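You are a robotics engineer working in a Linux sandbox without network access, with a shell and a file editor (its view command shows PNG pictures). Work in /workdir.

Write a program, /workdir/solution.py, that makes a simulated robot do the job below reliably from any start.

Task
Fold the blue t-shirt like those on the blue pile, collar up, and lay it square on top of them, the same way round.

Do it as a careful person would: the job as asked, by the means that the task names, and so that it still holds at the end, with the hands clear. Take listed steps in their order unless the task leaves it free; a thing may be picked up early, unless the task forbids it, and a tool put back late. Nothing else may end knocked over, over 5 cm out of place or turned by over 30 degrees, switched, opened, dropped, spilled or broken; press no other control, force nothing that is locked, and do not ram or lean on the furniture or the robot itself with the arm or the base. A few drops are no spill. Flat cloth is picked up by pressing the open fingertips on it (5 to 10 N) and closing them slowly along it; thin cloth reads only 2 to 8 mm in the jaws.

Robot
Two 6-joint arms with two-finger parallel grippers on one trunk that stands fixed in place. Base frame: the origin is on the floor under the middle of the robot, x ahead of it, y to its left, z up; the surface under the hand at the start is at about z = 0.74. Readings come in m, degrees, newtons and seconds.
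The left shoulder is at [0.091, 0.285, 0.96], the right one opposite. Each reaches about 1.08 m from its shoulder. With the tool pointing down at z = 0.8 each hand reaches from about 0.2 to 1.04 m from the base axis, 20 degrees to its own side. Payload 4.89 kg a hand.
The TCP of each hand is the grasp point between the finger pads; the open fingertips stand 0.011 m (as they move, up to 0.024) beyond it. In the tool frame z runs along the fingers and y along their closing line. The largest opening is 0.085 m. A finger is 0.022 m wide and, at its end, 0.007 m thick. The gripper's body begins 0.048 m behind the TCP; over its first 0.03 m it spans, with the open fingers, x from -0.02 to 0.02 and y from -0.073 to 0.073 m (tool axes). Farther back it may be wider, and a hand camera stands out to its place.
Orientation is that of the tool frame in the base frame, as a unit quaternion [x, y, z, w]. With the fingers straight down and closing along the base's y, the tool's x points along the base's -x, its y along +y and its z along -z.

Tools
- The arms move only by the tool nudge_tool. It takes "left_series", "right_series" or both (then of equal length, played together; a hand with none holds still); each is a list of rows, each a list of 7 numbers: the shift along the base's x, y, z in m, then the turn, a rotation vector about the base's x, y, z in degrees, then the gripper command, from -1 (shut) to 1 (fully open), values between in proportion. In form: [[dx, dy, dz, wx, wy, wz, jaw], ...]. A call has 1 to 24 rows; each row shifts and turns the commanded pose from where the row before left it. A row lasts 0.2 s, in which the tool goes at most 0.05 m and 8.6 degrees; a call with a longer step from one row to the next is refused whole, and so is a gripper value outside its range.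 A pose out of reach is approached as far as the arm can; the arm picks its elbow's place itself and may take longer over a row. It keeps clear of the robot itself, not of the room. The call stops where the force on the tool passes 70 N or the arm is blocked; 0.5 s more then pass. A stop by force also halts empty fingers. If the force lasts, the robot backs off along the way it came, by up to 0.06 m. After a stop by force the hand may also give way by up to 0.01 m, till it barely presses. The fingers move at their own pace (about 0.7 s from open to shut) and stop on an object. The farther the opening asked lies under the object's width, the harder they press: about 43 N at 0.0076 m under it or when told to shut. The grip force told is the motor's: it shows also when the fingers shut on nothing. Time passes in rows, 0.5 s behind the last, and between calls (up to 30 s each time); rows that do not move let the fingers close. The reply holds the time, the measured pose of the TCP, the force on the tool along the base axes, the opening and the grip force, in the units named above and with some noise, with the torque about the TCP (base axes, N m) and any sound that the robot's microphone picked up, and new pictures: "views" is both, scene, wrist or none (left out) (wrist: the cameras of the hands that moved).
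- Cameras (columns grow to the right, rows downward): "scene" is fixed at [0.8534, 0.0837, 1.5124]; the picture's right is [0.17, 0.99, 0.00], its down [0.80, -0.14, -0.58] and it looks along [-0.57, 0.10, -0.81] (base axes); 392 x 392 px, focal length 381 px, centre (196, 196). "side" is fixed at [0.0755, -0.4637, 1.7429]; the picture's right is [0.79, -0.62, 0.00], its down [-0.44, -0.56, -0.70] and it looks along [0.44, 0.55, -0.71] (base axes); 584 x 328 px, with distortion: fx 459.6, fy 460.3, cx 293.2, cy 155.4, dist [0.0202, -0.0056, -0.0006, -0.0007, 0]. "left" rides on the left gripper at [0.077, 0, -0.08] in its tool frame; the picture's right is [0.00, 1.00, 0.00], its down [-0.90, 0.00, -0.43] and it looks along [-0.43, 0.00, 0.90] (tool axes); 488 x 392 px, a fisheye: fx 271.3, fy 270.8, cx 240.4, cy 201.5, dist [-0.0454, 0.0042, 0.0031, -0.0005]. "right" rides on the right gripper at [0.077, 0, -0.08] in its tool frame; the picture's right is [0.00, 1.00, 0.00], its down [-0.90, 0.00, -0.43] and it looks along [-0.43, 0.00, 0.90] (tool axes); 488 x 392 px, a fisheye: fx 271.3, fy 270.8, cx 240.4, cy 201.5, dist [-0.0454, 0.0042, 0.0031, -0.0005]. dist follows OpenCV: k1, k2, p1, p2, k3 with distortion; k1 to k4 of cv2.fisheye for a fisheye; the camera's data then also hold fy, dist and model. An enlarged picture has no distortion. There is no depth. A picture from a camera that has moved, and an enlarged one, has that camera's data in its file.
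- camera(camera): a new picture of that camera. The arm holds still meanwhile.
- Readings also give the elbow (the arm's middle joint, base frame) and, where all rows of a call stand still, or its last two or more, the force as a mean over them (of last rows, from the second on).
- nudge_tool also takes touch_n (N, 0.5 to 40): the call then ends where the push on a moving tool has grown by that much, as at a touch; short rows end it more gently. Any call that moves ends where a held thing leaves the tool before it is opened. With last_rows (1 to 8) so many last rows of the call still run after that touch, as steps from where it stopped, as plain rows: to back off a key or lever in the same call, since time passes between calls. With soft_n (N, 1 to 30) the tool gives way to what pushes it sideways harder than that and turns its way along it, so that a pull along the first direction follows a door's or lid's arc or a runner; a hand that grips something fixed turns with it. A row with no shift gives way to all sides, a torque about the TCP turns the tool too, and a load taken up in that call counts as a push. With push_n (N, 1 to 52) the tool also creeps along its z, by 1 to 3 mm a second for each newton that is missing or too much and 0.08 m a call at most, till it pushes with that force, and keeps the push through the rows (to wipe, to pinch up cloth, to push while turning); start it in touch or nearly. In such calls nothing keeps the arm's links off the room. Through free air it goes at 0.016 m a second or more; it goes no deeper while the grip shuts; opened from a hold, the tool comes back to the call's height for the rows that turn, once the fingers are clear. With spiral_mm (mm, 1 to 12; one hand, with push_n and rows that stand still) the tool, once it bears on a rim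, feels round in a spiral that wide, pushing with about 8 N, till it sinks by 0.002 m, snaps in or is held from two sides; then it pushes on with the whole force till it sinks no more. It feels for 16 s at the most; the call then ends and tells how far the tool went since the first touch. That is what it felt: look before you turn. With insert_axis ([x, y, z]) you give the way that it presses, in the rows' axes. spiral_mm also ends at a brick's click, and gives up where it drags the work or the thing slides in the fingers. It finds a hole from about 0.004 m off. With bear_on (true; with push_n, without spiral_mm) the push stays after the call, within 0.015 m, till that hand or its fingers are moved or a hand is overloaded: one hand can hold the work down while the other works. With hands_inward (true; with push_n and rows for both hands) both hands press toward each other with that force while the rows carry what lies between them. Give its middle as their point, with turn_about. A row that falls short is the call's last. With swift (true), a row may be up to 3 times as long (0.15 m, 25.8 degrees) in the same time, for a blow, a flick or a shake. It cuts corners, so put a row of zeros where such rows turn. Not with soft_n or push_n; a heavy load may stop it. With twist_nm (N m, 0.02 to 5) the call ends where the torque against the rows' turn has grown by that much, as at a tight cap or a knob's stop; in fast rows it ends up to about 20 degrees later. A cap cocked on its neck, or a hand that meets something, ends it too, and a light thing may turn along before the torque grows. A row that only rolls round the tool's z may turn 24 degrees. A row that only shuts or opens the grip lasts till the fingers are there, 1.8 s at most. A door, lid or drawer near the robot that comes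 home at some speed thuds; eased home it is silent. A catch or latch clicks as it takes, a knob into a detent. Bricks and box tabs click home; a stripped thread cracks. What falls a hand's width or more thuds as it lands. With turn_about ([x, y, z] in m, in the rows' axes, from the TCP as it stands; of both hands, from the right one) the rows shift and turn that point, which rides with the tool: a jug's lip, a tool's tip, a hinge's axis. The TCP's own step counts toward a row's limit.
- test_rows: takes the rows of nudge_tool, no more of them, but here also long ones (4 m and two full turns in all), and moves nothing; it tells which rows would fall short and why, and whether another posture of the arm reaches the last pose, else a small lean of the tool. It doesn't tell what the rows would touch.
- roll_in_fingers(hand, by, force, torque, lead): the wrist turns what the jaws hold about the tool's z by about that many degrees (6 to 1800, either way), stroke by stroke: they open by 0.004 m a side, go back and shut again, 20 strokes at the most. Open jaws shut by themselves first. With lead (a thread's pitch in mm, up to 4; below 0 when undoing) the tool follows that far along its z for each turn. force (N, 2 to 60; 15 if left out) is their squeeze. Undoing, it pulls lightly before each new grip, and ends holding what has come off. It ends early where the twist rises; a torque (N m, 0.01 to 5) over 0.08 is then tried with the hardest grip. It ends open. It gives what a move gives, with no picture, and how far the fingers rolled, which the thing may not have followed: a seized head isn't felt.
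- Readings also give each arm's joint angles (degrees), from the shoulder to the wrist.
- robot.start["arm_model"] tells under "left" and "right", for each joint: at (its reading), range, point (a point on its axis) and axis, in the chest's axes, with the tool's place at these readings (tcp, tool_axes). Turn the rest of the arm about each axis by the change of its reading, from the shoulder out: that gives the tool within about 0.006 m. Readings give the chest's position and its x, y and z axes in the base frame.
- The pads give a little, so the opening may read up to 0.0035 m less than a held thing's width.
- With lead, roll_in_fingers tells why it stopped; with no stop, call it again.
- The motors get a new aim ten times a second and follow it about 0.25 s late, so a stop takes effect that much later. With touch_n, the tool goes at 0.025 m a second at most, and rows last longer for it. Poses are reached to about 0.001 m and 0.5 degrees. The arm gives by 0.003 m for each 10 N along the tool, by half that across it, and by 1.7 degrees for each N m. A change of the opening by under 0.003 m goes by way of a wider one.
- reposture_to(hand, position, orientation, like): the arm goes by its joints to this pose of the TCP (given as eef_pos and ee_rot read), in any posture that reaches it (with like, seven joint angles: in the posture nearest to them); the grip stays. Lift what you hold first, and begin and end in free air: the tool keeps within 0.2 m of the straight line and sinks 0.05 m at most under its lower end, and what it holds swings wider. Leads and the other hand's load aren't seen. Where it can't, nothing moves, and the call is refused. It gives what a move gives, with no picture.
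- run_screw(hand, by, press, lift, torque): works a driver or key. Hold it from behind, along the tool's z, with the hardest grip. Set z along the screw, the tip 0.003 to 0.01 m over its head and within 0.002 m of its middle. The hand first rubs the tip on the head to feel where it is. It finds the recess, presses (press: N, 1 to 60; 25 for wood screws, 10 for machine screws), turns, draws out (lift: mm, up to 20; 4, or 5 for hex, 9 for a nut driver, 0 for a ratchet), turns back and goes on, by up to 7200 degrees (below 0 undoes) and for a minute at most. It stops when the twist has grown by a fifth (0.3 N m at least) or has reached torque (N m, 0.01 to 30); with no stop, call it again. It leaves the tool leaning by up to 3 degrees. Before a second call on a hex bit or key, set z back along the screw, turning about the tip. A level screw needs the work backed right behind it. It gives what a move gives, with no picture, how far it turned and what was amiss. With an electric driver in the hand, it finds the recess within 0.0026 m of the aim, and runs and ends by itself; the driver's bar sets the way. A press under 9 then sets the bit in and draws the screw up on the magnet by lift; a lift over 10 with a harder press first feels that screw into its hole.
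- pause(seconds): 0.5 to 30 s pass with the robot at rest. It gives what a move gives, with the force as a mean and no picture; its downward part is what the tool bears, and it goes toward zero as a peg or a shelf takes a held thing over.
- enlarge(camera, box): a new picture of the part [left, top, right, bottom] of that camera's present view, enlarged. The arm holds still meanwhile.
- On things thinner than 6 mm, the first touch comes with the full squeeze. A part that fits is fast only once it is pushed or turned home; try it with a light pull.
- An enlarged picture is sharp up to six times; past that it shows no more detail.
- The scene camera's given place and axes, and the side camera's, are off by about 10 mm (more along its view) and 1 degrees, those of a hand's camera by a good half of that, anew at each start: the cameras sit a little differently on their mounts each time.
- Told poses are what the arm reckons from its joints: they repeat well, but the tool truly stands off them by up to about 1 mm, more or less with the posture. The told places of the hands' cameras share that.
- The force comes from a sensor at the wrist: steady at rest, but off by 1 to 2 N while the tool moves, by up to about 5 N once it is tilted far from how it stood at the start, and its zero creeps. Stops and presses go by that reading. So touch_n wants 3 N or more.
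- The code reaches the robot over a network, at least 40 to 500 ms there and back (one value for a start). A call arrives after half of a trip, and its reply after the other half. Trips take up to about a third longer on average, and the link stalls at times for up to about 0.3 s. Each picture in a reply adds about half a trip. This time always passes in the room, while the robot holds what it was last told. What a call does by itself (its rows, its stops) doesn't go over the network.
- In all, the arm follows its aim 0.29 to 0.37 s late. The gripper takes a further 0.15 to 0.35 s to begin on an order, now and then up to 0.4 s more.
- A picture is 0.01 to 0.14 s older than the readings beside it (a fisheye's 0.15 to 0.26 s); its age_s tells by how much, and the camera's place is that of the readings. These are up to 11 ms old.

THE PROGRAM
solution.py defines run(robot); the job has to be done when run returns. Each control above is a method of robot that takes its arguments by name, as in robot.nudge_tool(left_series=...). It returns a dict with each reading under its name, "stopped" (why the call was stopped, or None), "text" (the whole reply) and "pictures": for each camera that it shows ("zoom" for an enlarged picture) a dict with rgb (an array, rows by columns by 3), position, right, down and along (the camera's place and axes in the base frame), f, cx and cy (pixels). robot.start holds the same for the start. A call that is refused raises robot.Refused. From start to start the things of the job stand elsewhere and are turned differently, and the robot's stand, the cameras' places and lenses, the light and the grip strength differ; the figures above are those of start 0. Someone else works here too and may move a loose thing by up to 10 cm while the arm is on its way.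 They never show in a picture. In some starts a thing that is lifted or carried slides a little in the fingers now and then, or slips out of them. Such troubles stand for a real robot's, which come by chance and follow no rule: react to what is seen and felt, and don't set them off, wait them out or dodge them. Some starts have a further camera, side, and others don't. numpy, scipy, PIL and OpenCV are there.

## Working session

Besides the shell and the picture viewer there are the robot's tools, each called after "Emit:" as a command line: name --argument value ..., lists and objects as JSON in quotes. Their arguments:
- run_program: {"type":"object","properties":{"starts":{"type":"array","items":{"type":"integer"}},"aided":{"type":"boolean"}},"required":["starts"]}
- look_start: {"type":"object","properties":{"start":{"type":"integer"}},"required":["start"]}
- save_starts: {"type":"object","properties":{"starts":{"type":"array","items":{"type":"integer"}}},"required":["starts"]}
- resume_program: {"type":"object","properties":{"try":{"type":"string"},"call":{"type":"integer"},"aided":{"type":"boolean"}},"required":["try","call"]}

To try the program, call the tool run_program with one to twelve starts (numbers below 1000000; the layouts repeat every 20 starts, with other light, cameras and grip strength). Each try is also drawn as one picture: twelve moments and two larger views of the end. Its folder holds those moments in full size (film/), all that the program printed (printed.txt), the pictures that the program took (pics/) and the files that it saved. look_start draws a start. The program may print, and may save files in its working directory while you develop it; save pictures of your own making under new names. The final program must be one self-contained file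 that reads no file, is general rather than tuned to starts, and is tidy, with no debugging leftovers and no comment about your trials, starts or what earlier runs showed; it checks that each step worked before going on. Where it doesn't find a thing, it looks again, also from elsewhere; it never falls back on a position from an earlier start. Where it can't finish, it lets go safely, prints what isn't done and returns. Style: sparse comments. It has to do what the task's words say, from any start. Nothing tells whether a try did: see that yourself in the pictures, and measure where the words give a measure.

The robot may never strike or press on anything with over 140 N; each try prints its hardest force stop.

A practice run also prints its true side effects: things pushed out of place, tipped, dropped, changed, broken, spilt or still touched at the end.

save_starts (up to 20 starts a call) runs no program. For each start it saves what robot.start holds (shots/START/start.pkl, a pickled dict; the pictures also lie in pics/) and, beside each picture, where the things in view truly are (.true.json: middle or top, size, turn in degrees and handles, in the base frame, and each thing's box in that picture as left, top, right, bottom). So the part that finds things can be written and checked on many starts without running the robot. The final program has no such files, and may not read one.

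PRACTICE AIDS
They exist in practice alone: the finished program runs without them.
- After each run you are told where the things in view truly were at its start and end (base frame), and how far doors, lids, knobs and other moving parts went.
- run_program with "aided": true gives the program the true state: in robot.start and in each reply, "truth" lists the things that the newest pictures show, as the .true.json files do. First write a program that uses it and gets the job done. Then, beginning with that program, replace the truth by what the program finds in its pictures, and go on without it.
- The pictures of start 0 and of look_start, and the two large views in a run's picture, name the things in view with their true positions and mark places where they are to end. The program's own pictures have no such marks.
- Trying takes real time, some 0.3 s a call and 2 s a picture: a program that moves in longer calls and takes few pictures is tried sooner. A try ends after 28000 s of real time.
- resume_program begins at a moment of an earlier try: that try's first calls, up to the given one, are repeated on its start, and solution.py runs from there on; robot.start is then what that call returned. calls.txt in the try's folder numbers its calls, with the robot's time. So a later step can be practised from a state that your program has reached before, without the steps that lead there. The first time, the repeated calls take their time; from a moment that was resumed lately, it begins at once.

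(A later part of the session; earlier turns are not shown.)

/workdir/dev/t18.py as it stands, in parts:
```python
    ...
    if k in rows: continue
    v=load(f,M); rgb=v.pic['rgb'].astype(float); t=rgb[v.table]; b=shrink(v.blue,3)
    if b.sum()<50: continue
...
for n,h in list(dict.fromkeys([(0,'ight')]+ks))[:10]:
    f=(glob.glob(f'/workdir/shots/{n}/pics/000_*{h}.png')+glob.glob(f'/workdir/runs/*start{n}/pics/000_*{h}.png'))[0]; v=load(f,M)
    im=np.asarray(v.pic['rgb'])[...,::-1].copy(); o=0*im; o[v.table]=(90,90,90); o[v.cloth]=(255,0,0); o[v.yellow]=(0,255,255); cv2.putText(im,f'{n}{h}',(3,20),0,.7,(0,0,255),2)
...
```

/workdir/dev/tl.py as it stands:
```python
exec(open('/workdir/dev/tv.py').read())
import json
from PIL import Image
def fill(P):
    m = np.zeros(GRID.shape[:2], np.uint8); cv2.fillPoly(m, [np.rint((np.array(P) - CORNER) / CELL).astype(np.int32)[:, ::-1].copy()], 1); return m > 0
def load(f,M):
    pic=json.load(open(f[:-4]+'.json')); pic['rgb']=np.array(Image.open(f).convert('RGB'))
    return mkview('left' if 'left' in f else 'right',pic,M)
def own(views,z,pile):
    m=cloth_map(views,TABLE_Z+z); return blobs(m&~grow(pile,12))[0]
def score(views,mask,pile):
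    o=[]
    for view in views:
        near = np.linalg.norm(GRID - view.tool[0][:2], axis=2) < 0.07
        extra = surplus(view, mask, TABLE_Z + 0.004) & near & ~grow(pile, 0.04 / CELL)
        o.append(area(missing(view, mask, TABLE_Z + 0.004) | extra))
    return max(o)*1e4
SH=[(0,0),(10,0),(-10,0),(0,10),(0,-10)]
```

View /workdir/my/q.png

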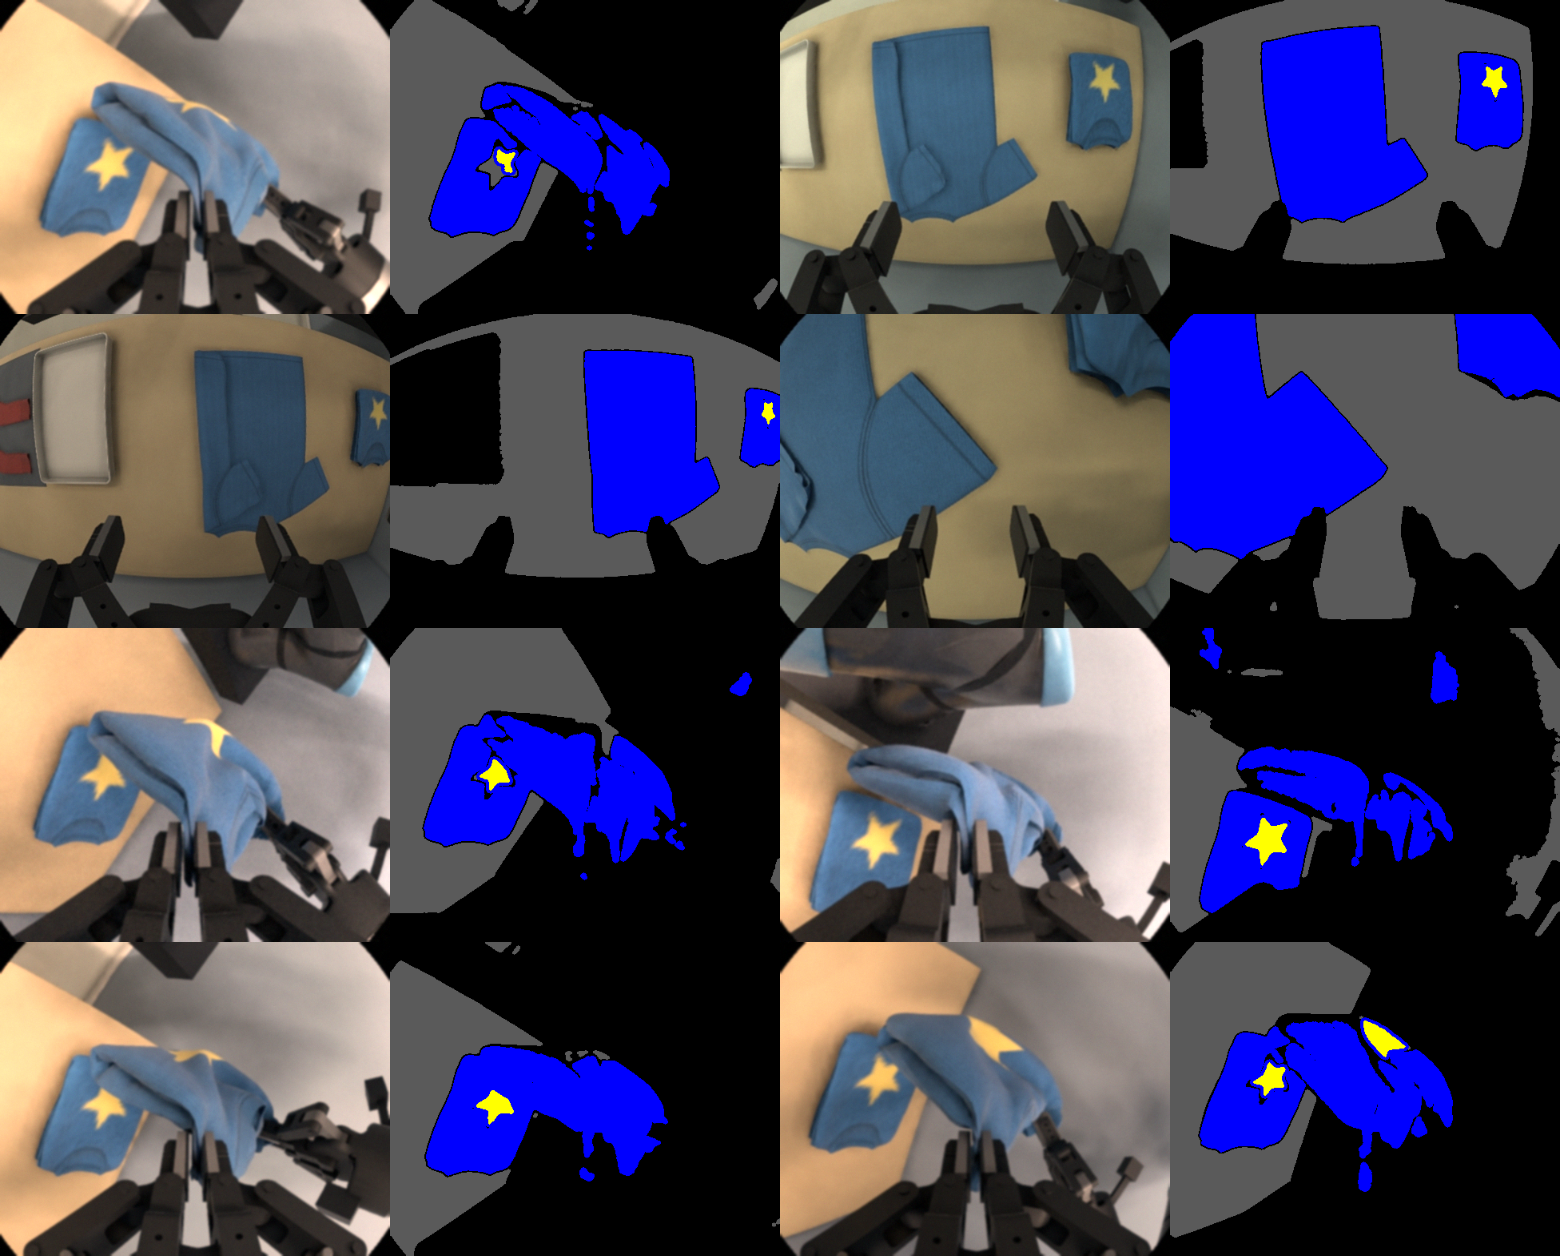

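```bash
cd /workdir; cat src/*.py > solution.py; python3 -m py_compile solution.py; sed -i 's/v=load(f,M); rgb/v=load(f,dict(M)); rgb/; s/\[0\]; v=load(f,M)/[0]; v=load(f,dict(M))/' dev/t18.py; python3 dev/t18.py 2>/dev/null | head -9
```

```text
232
lay R5 R50 R99 lvl grn b1 b50 B yel
0 [  0.    76.   105.   136.    -0.48  -0.24   0.94   1.03  99.    -0.33]
2 [  0.    86.62 113.62 139.62  -0.4   -0.13   0.96   1.05 107.62  -0.33]
10 [  1.    95.   126.1  151.    -0.34  -0.1    0.98   1.06 117.1   -0.32]
50 [  9.   110.   148.   177.    -0.26  -0.05   1.01   1.09 138.    -0.28]
90 [ 17.   136.   178.   211.    -0.16  -0.01   1.04   1.12 166.    -0.27]
98 [ 19.   150.76 194.28 251.    -0.09   0.03   1.05   1.13 186.    -0.26]
100 [ 19.   190.   250.   255.     0.01   0.13   1.07   1.14 226.    -0.26]
```

Emit:
run_program --starts '[700808,500061,500033,700707,701313,600000,31002,32203,33411,34614,35817,37018]'

```text
start 700808: the program ran to its end; ended at 175 s after 85 calls; force stops 0; side effects: none; picture: runs/036_start700808/film.png
truly, at the start (base frame, m): blue t-shirt middle [0.499, 0.003, 0.742], its own corners (two of the hem, then the upper outer ends) [[0.267, -0.163, 0.742], [0.268, 0.17, 0.742], [0.614, 0.255, 0.743], [0.614, -0.25, 0.743]], the middle of its top edge [0.702, 0.003, 0.742], 100% lying open; folded blue t-shirt middle [0.455, 0.395, 0.771], turned -96.0 degrees; folded blue t-shirt middle [0.465, 0.392, 0.75], turned -98.0 degrees; white order tray middle [0.45, -0.385, 0.76], turned -90.0 degrees
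truly, at the end (base frame, m): blue t-shirt middle [0.44, 0.392, 0.794], its own corners (two of the hem, then the upper outer ends) [[0.535, 0.437, 0.792], [0.528, 0.337, 0.793], [0.465, 0.432, 0.789], [0.441, 0.351, 0.801]], the middle of its top edge [0.549, 0.39, 0.784], 27% lying open; folded blue t-shirt middle [0.455, 0.395, 0.771], turned -96.0 degrees; folded blue t-shirt middle [0.465, 0.392, 0.75], turned -98.0 degrees; white order tray middle [0.45, -0.385, 0.76], turned -90.0 degrees
The shirt lies folded on the pile.

start 500061: the program ran to its end; ended at 188 s after 91 calls; force stops 0; side effects: none; picture: runs/036_start500061/film.png
truly, at the start (base frame, m): blue t-shirt middle [0.607, 0.122, 0.742], its own corners (two of the hem, then the upper outer ends) [[0.376, -0.046, 0.742], [0.375, 0.287, 0.742], [0.721, 0.375, 0.743], [0.723, -0.13, 0.743]], the middle of its top edge [0.81, 0.123, 0.742], 100% lying open; folded blue t-shirt middle [0.454, 0.545, 0.771], turned -88.0 degrees; folded blue t-shirt middle [0.464, 0.55, 0.75], turned -91.0 degrees; white order tray middle [0.5, -0.285, 0.76], turned -90.0 degrees
truly, at the end (base frame, m): blue t-shirt middle [0.443, 0.548, 0.794], its own corners (two of the hem, then the upper outer ends) [[0.523, 0.58, 0.79], [0.532, 0.51, 0.789], [0.47, 0.591, 0.795], [0.45, 0.506, 0.795]], the middle of its top edge [0.559, 0.548, 0.783], 27% lying open; white order tray middle [0.5, -0.285, 0.76], turned -90.0 degrees; folded blue t-shirt middle [0.454, 0.545, 0.771], turned -88.0 degrees; folded blue t-shirt middle [0.464, 0.55, 0.75], turned -91.0 degrees
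The shirt lies folded on the pile.

start 500033: the program ran to its end; ended at 182 s after 88 calls; force stops 0; side effects: none; picture: runs/036_start500033/film.png
truly, at the start (base frame, m): blue t-shirt middle [0.48, 0.037, 0.742], its own corners (two of the hem, then the upper outer ends) [[0.25, -0.131, 0.742], [0.247, 0.202, 0.742], [0.592, 0.29, 0.743], [0.597, -0.214, 0.743]], the middle of its top edge [0.683, 0.038, 0.742], 100% lying open; folded blue t-shirt middle [0.52, 0.424, 0.771], turned -78.0 degrees; folded blue t-shirt middle [0.531, 0.436, 0.75], turned -81.0 degrees; white order tray middle [0.45, -0.385, 0.76], turned -90.0 degrees
truly, at the end (base frame, m): blue t-shirt middle [0.507, 0.43, 0.793], its own corners (two of the hem, then the upper outer ends) [[0.589, 0.49, 0.791], [0.608, 0.402, 0.792], [0.522, 0.473, 0.787], [0.524, 0.394, 0.795]], the middle of its top edge [0.611, 0.455, 0.783], 28% lying open; folded blue t-shirt middle [0.52, 0.426, 0.771], turned -78.0 degrees; folded blue t-shirt middle [0.531, 0.438, 0.75], turned -81.0 degrees; white order tray middle [0.45, -0.385, 0.76], turned -90.0 degrees
The shirt lies folded on the pile.

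start 700707: the program ran to its end; ended at 196 s after 90 calls; force stops 0; side effects: none; picture: runs/036_start700707/film.png
truly, at the start (base frame, m): blue t-shirt middle [0.49, 0.013, 0.742], its own corners (two of the hem, then the upper outer ends) [[0.252, -0.144, 0.742], [0.265, 0.188, 0.742], [0.615, 0.26, 0.743], [0.594, -0.244, 0.742]], the middle of its top edge [0.693, 0.005, 0.742], 100% lying open; folded blue t-shirt middle [0.537, 0.415, 0.771], turned -105.0 degrees; folded blue t-shirt middle [0.547, 0.415, 0.75], turned -108.0 degrees; white order tray middle [0.45, -0.385, 0.76], turned -90.0 degrees
truly, at the end (base frame, m): blue t-shirt middle [0.529, 0.414, 0.795], its own corners (two of the hem, then the upper outer ends) [[0.628, 0.433, 0.79], [0.618, 0.35, 0.793], [0.548, 0.448, 0.787], [0.506, 0.392, 0.793]], the middle of its top edge [0.631, 0.394, 0.791], 27% lying open; folded blue t-shirt middle [0.537, 0.414, 0.771], turned -105.0 degrees; folded blue t-shirt middle [0.547, 0.415, 0.75], turned -108.0 degrees; white order tray middle [0.45, -0.385, 0.76], turned -90.0 degrees
The shirt lies folded on the pile.

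start 701313: the program ran to its end; ended at 186 s after 88 calls; force stops 0; side effects: none; picture: runs/036_start701313/film.png
truly, at the start (base frame, m): blue t-shirt middle [0.48, 0.037, 0.742], its own corners (two of the hem, then the upper outer ends) [[0.25, -0.131, 0.742], [0.247, 0.202, 0.742], [0.592, 0.29, 0.743], [0.597, -0.214, 0.743]], the middle of its top edge [0.683, 0.038, 0.742], 100% lying open; folded blue t-shirt middle [0.52, 0.424, 0.771], turned -78.0 degrees; folded blue t-shirt middle [0.531, 0.436, 0.75], turned -81.0 degrees; white order tray middle [0.45, -0.385, 0.76], turned -90.0 degrees
truly, at the end (base frame, m): blue t-shirt middle [0.517, 0.415, 0.792], its own corners (two of the hem, then the upper outer ends) [[0.609, 0.468, 0.797], [0.626, 0.399, 0.798], [0.53, 0.462, 0.79], [0.53, 0.37, 0.794]], the middle of its top edge [0.617, 0.431, 0.798], 27% lying open; folded blue t-shirt middle [0.52, 0.424, 0.771], turned -78.0 degrees; folded blue t-shirt middle [0.531, 0.436, 0.75], turned -81.0 degrees; white order tray middle [0.45, -0.385, 0.76], turned -90.0 degrees
The shirt lies folded on the pile.

start 600000: the program ran to its end; ended at 175 s after 88 calls; force stops 0; side effects: none; picture: runs/036_start600000/film.png
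truly, at the start (base frame, m): blue t-shirt middle [0.548, 0.139, 0.742], its own corners (two of the hem, then the upper outer ends) [[0.314, -0.024, 0.742], [0.319, 0.309, 0.742], [0.666, 0.39, 0.743], [0.659, -0.115, 0.743]], the middle of its top edge [0.751, 0.136, 0.742], 100% lying open; folded blue t-shirt middle [0.497, 0.495, 0.771], turned -88.0 degrees; folded blue t-shirt middle [0.507, 0.5, 0.75], turned -91.0 degrees; white order tray middle [0.5, -0.285, 0.76], turned -90.0 degrees
truly, at the end (base frame, m): blue t-shirt middle [0.486, 0.499, 0.793], its own corners (two of the hem, then the upper outer ends) [[0.566, 0.541, 0.79], [0.584, 0.458, 0.791], [0.511, 0.539, 0.787], [0.486, 0.467, 0.792]], the middle of its top edge [0.599, 0.505, 0.784], 28% lying open; white order tray middle [0.5, -0.285, 0.76], turned -90.0 degrees; folded blue t-shirt middle [0.497, 0.495, 0.771], turned -88.0 degrees; folded blue t-shirt middle [0.507, 0.5, 0.75], turned -91.0 degrees
The shirt lies folded on the pile.

start 31002: the program ran to its end; ended at 181 s after 98 calls; force stops 0; side effects: none; picture: runs/036_start31002/film.png
truly, at the start (base frame, m): blue t-shirt middle [0.434, 0.031, 0.742], its own corners (two of the hem, then the upper outer ends) [[0.208, -0.143, 0.742], [0.197, 0.19, 0.742], [0.541, 0.287, 0.743], [0.557, -0.217, 0.743]], the middle of its top edge [0.637, 0.038, 0.742], 100% lying open; white order tray middle [0.4, -0.385, 0.76], turned -90.0 degrees
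truly, at the end (base frame, m): blue t-shirt middle [0.347, 0.44, 0.794], its own corners (two of the hem, then the upper outer ends) [[0.438, 0.492, 0.788], [0.449, 0.399, 0.792], [0.379, 0.477, 0.787], [0.348, 0.406, 0.795]], the middle of its top edge [0.455, 0.446, 0.784], 28% lying open; folded blue t-shirt middle [0.353, 0.444, 0.771], turned -84.0 degrees; white order tray middle [0.4, -0.385, 0.76], turned -90.0 degrees; folded blue t-shirt middle [0.365, 0.453, 0.75], turned -86.0 degrees
The shirt lies folded on the pile.

start 32203: the program ran to its end; ended at 186 s after 89 calls; force stops 0; side effects: none; picture: runs/036_start32203/film.png
truly, at the start (base frame, m): blue t-shirt middle [0.592, 0.057, 0.742], its own corners (two of the hem, then the upper outer ends) [[0.368, -0.119, 0.742], [0.354, 0.213, 0.742], [0.696, 0.314, 0.743], [0.718, -0.19, 0.743]], the middle of its top edge [0.795, 0.066, 0.742], 100% lying open; folded blue t-shirt middle [0.571, 0.452, 0.771], turned -82.0 degrees; folded blue t-shirt middle [0.582, 0.463, 0.75], turned -84.0 degrees; white order tray middle [0.5, -0.335, 0.76], turned -90.0 degrees
truly, at the end (base frame, m): blue t-shirt middle [0.568, 0.444, 0.793], its own corners (two of the hem, then the upper outer ends) [[0.647, 0.472, 0.791], [0.66, 0.41, 0.791], [0.579, 0.495, 0.79], [0.604, 0.402, 0.796]], the middle of its top edge [0.677, 0.465, 0.783], 27% lying open; folded blue t-shirt middle [0.571, 0.452, 0.771], turned -82.0 degrees; white order tray middle [0.5, -0.335, 0.76], turned -90.0 degrees; folded blue t-shirt middle [0.582, 0.463, 0.75], turned -84.0 degrees
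The shirt lies folded on the pile.

start 33411: the program ran to its end; ended at 189 s after 87 calls; force stops 0; side effects: none; picture: runs/036_start33411/film.png
truly, at the start (base frame, m): blue t-shirt middle [0.521, 0.037, 0.742], its own corners (two of the hem, then the upper outer ends) [[0.285, -0.124, 0.742], [0.294, 0.209, 0.742], [0.642, 0.286, 0.743], [0.629, -0.218, 0.743]], the middle of its top edge [0.724, 0.032, 0.742], 100% lying open; white order tray middle [0.45, -0.385, 0.76], turned -90.0 degrees; folded blue t-shirt middle [0.401, 0.429, 0.771], turned -79.0 degrees; folded blue t-shirt middle [0.411, 0.441, 0.75], turned -81.0 degrees
truly, at the end (base frame, m): blue t-shirt middle [0.395, 0.426, 0.794], its own corners (two of the hem, then the upper outer ends) [[0.475, 0.478, 0.792], [0.496, 0.414, 0.79], [0.407, 0.479, 0.79], [0.424, 0.385, 0.796]], the middle of its top edge [0.504, 0.456, 0.783], 27% lying open; folded blue t-shirt middle [0.401, 0.429, 0.771], turned -79.0 degrees; folded blue t-shirt middle [0.411, 0.441, 0.75], turned -81.0 degrees; white order tray middle [0.45, -0.385, 0.76], turned -90.0 degrees
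The shirt lies folded on the pile.

start 34614: the program ran to its end; ended at 189 s after 87 calls; force stops 0; side effects: none; picture: runs/036_start34614/film.png
truly, at the start (base frame, m): blue t-shirt middle [0.543, 0.017, 0.742], its own corners (two of the hem, then the upper outer ends) [[0.32, -0.16, 0.742], [0.304, 0.173, 0.742], [0.646, 0.275, 0.743], [0.67, -0.229, 0.743]], the middle of its top edge [0.746, 0.027, 0.742], 100% lying open; white order tray middle [0.45, -0.385, 0.76], turned -90.0 degrees; folded blue t-shirt middle [0.382, 0.373, 0.771], turned -82.0 degrees; folded blue t-shirt middle [0.393, 0.383, 0.75], turned -85.0 degrees
truly, at the end (base frame, m): blue t-shirt middle [0.373, 0.372, 0.793], its own corners (two of the hem, then the upper outer ends) [[0.448, 0.418, 0.79], [0.47, 0.352, 0.79], [0.397, 0.423, 0.792], [0.393, 0.326, 0.795]], the middle of its top edge [0.486, 0.392, 0.783], 27% lying open; folded blue t-shirt middle [0.382, 0.373, 0.771], turned -82.0 degrees; folded blue t-shirt middle [0.393, 0.383, 0.75], turned -85.0 degrees; white order tray middle [0.45, -0.385, 0.76], turned -90.0 degrees
The shirt lies folded on the pile.

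start 35817: the program ran to its end; ended at 205 s after 99 calls; force stops 0; side effects: none; picture: runs/036_start35817/film.png
truly, at the start (base frame, m): blue t-shirt middle [0.431, 0.026, 0.742], its own corners (two of the hem, then the upper outer ends) [[0.193, -0.131, 0.742], [0.207, 0.202, 0.742], [0.556, 0.273, 0.743], [0.535, -0.231, 0.743]], the middle of its top edge [0.634, 0.017, 0.742], 100% lying open; folded blue t-shirt middle [0.497, 0.395, 0.771], turned -70.0 degrees; folded blue t-shirt middle [0.506, 0.404, 0.75], turned -72.0 degrees; white order tray middle [0.4, -0.385, 0.76], turned -90.0 degrees
truly, at the end (base frame, m): blue t-shirt middle [0.49, 0.395, 0.793], its own corners (two of the hem, then the upper outer ends) [[0.556, 0.468, 0.79], [0.598, 0.384, 0.792], [0.505, 0.436, 0.787], [0.497, 0.366, 0.793]], the middle of its top edge [0.595, 0.421, 0.787], 29% lying open; folded blue t-shirt middle [0.497, 0.395, 0.771], turned -70.0 degrees; folded blue t-shirt middle [0.506, 0.404, 0.75], turned -72.0 degrees; white order tray middle [0.4, -0.385, 0.76], turned -90.0 degrees
The shirt lies folded on the pile.

start 37018: the program ran to its end; ended at 174 s after 88 calls; force stops 0; side effects: none; picture: runs/036_start37018/film.png
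truly, at the start (base frame, m): blue t-shirt middle [0.562, 0.029, 0.742], its own corners (two of the hem, then the upper outer ends) [[0.333, -0.141, 0.742], [0.328, 0.192, 0.742], [0.673, 0.283, 0.743], [0.681, -0.221, 0.743]], the middle of its top edge [0.765, 0.032, 0.742], 100% lying open; white order tray middle [0.45, -0.385, 0.76], turned -90.0 degrees; folded blue t-shirt middle [0.432, 0.391, 0.771], turned -107.0 degrees; folded blue t-shirt middle [0.441, 0.393, 0.75], turned -109.0 degrees
truly, at the end (base frame, m): blue t-shirt middle [0.421, 0.396, 0.794], its own corners (two of the hem, then the upper outer ends) [[0.512, 0.419, 0.791], [0.495, 0.329, 0.793], [0.451, 0.417, 0.788], [0.405, 0.374, 0.79]], the middle of its top edge [0.526, 0.37, 0.783], 29% lying open; folded blue t-shirt middle [0.432, 0.391, 0.771], turned -107.0 degrees; folded blue t-shirt middle [0.441, 0.393, 0.75], turned -109.0 degrees; white order tray middle [0.45, -0.385, 0.76], turned -90.0 degrees
The shirt lies folded on the pile.
```

```bash
cd /workdir && cp -r src old/src_036; cp solution.py old/solution_036.py; python3 dev/meas.py 036; wc solution.py; cat src/*.py | cmp - solution.py
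```

```text
 31002 before u -111.. 109 v  -89..  94 c -4,  1 L 211 W 178 yaw  0.9 | after u -111.. 116 v -107.. 101 c -1, -3 L 213 W 200 yaw -0.2
 32203 before u -112.. 108 v  -89..  95 c -5,  2 L 213 W 178 yaw  0.7 | after u -109.. 119 v -105..  91 c  2, -5 L 217 W 187 yaw  0.3
 33411 before u -111.. 108 v  -90..  93 c -3,  1 L 212 W 177 yaw  0.8 | after u -108.. 121 v -100..  99 c  2, -1 L 216 W 191 yaw  1.4
 34614 before u -112.. 107 v  -90..  92 c -5,  1 L 210 W 177 yaw  0.3 | after u -110.. 117 v  -97..  99 c -1,  0 L 214 W 190 yaw  0.4
 35817 before u -112.. 108 v  -89..  95 c -4,  2 L 213 W 178 yaw  0.6 | after u -107.. 116 v -105.. 107 c  1,  2 L 213 W 202 yaw -2.1
 37018 before u -111.. 106 v  -91..  92 c -5, -0 L 210 W 177 yaw  1.0 | after u -118.. 110 v -105.. 105 c -7, -2 L 210 W 200 yaw  2.5
500033 before u -113.. 105 v  -89..  93 c -7,  1 L 210 W 177 yaw  0.8 | after u -114.. 107 v  -92.. 107 c -7,  8 L 212 W 193 yaw -0.1
500061 before u -112.. 108 v  -90..  92 c -5,  1 L 209 W 178 yaw -0.3 | after u -109.. 116 v  -98.. 106 c -0,  3 L 216 W 193 yaw -3.4
600000 before u -110.. 107 v  -91..  91 c -4, -1 L 209 W 176 yaw  0.4 | after u -113.. 113 v  -97.. 104 c -3,  3 L 215 W 196 yaw -0.3
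700707 before u -114.. 105 v  -90..  93 c -6,  1 L 211 W 177 yaw  0.7 | after u -113.. 115 v -104..  98 c -3, -4 L 210 W 194 yaw  0.7
700808 before u -114.. 105 v  -91..  93 c -7,  0 L 210 W 177 yaw  1.1 | after u -124.. 112 v -110..  98 c -9, -5 L 217 W 194 yaw  3.6
701313 before u -110.. 109 v  -91..  93 c -3,  1 L 212 W 178 yaw  0.3 | after u -105.. 119 v -111..  91 c  3, -8 L 214 W 194 yaw -2.3
  mean before u -112.. 107 v  -90..  93 c -5,  1 L 211 W 177 yaw  0.6 | after u -112.. 115 v -103.. 100 c -2, -1 L 214 W 195 yaw  0.0
   std before u    1..   2 v    1..   1 c  1,  1 L   1 W   1 yaw  0.4 | after u    5..   4 v    5..   5 c  4,  4 L   2 W   4 yaw  1.9
  961  5580 45455 solution.py
```

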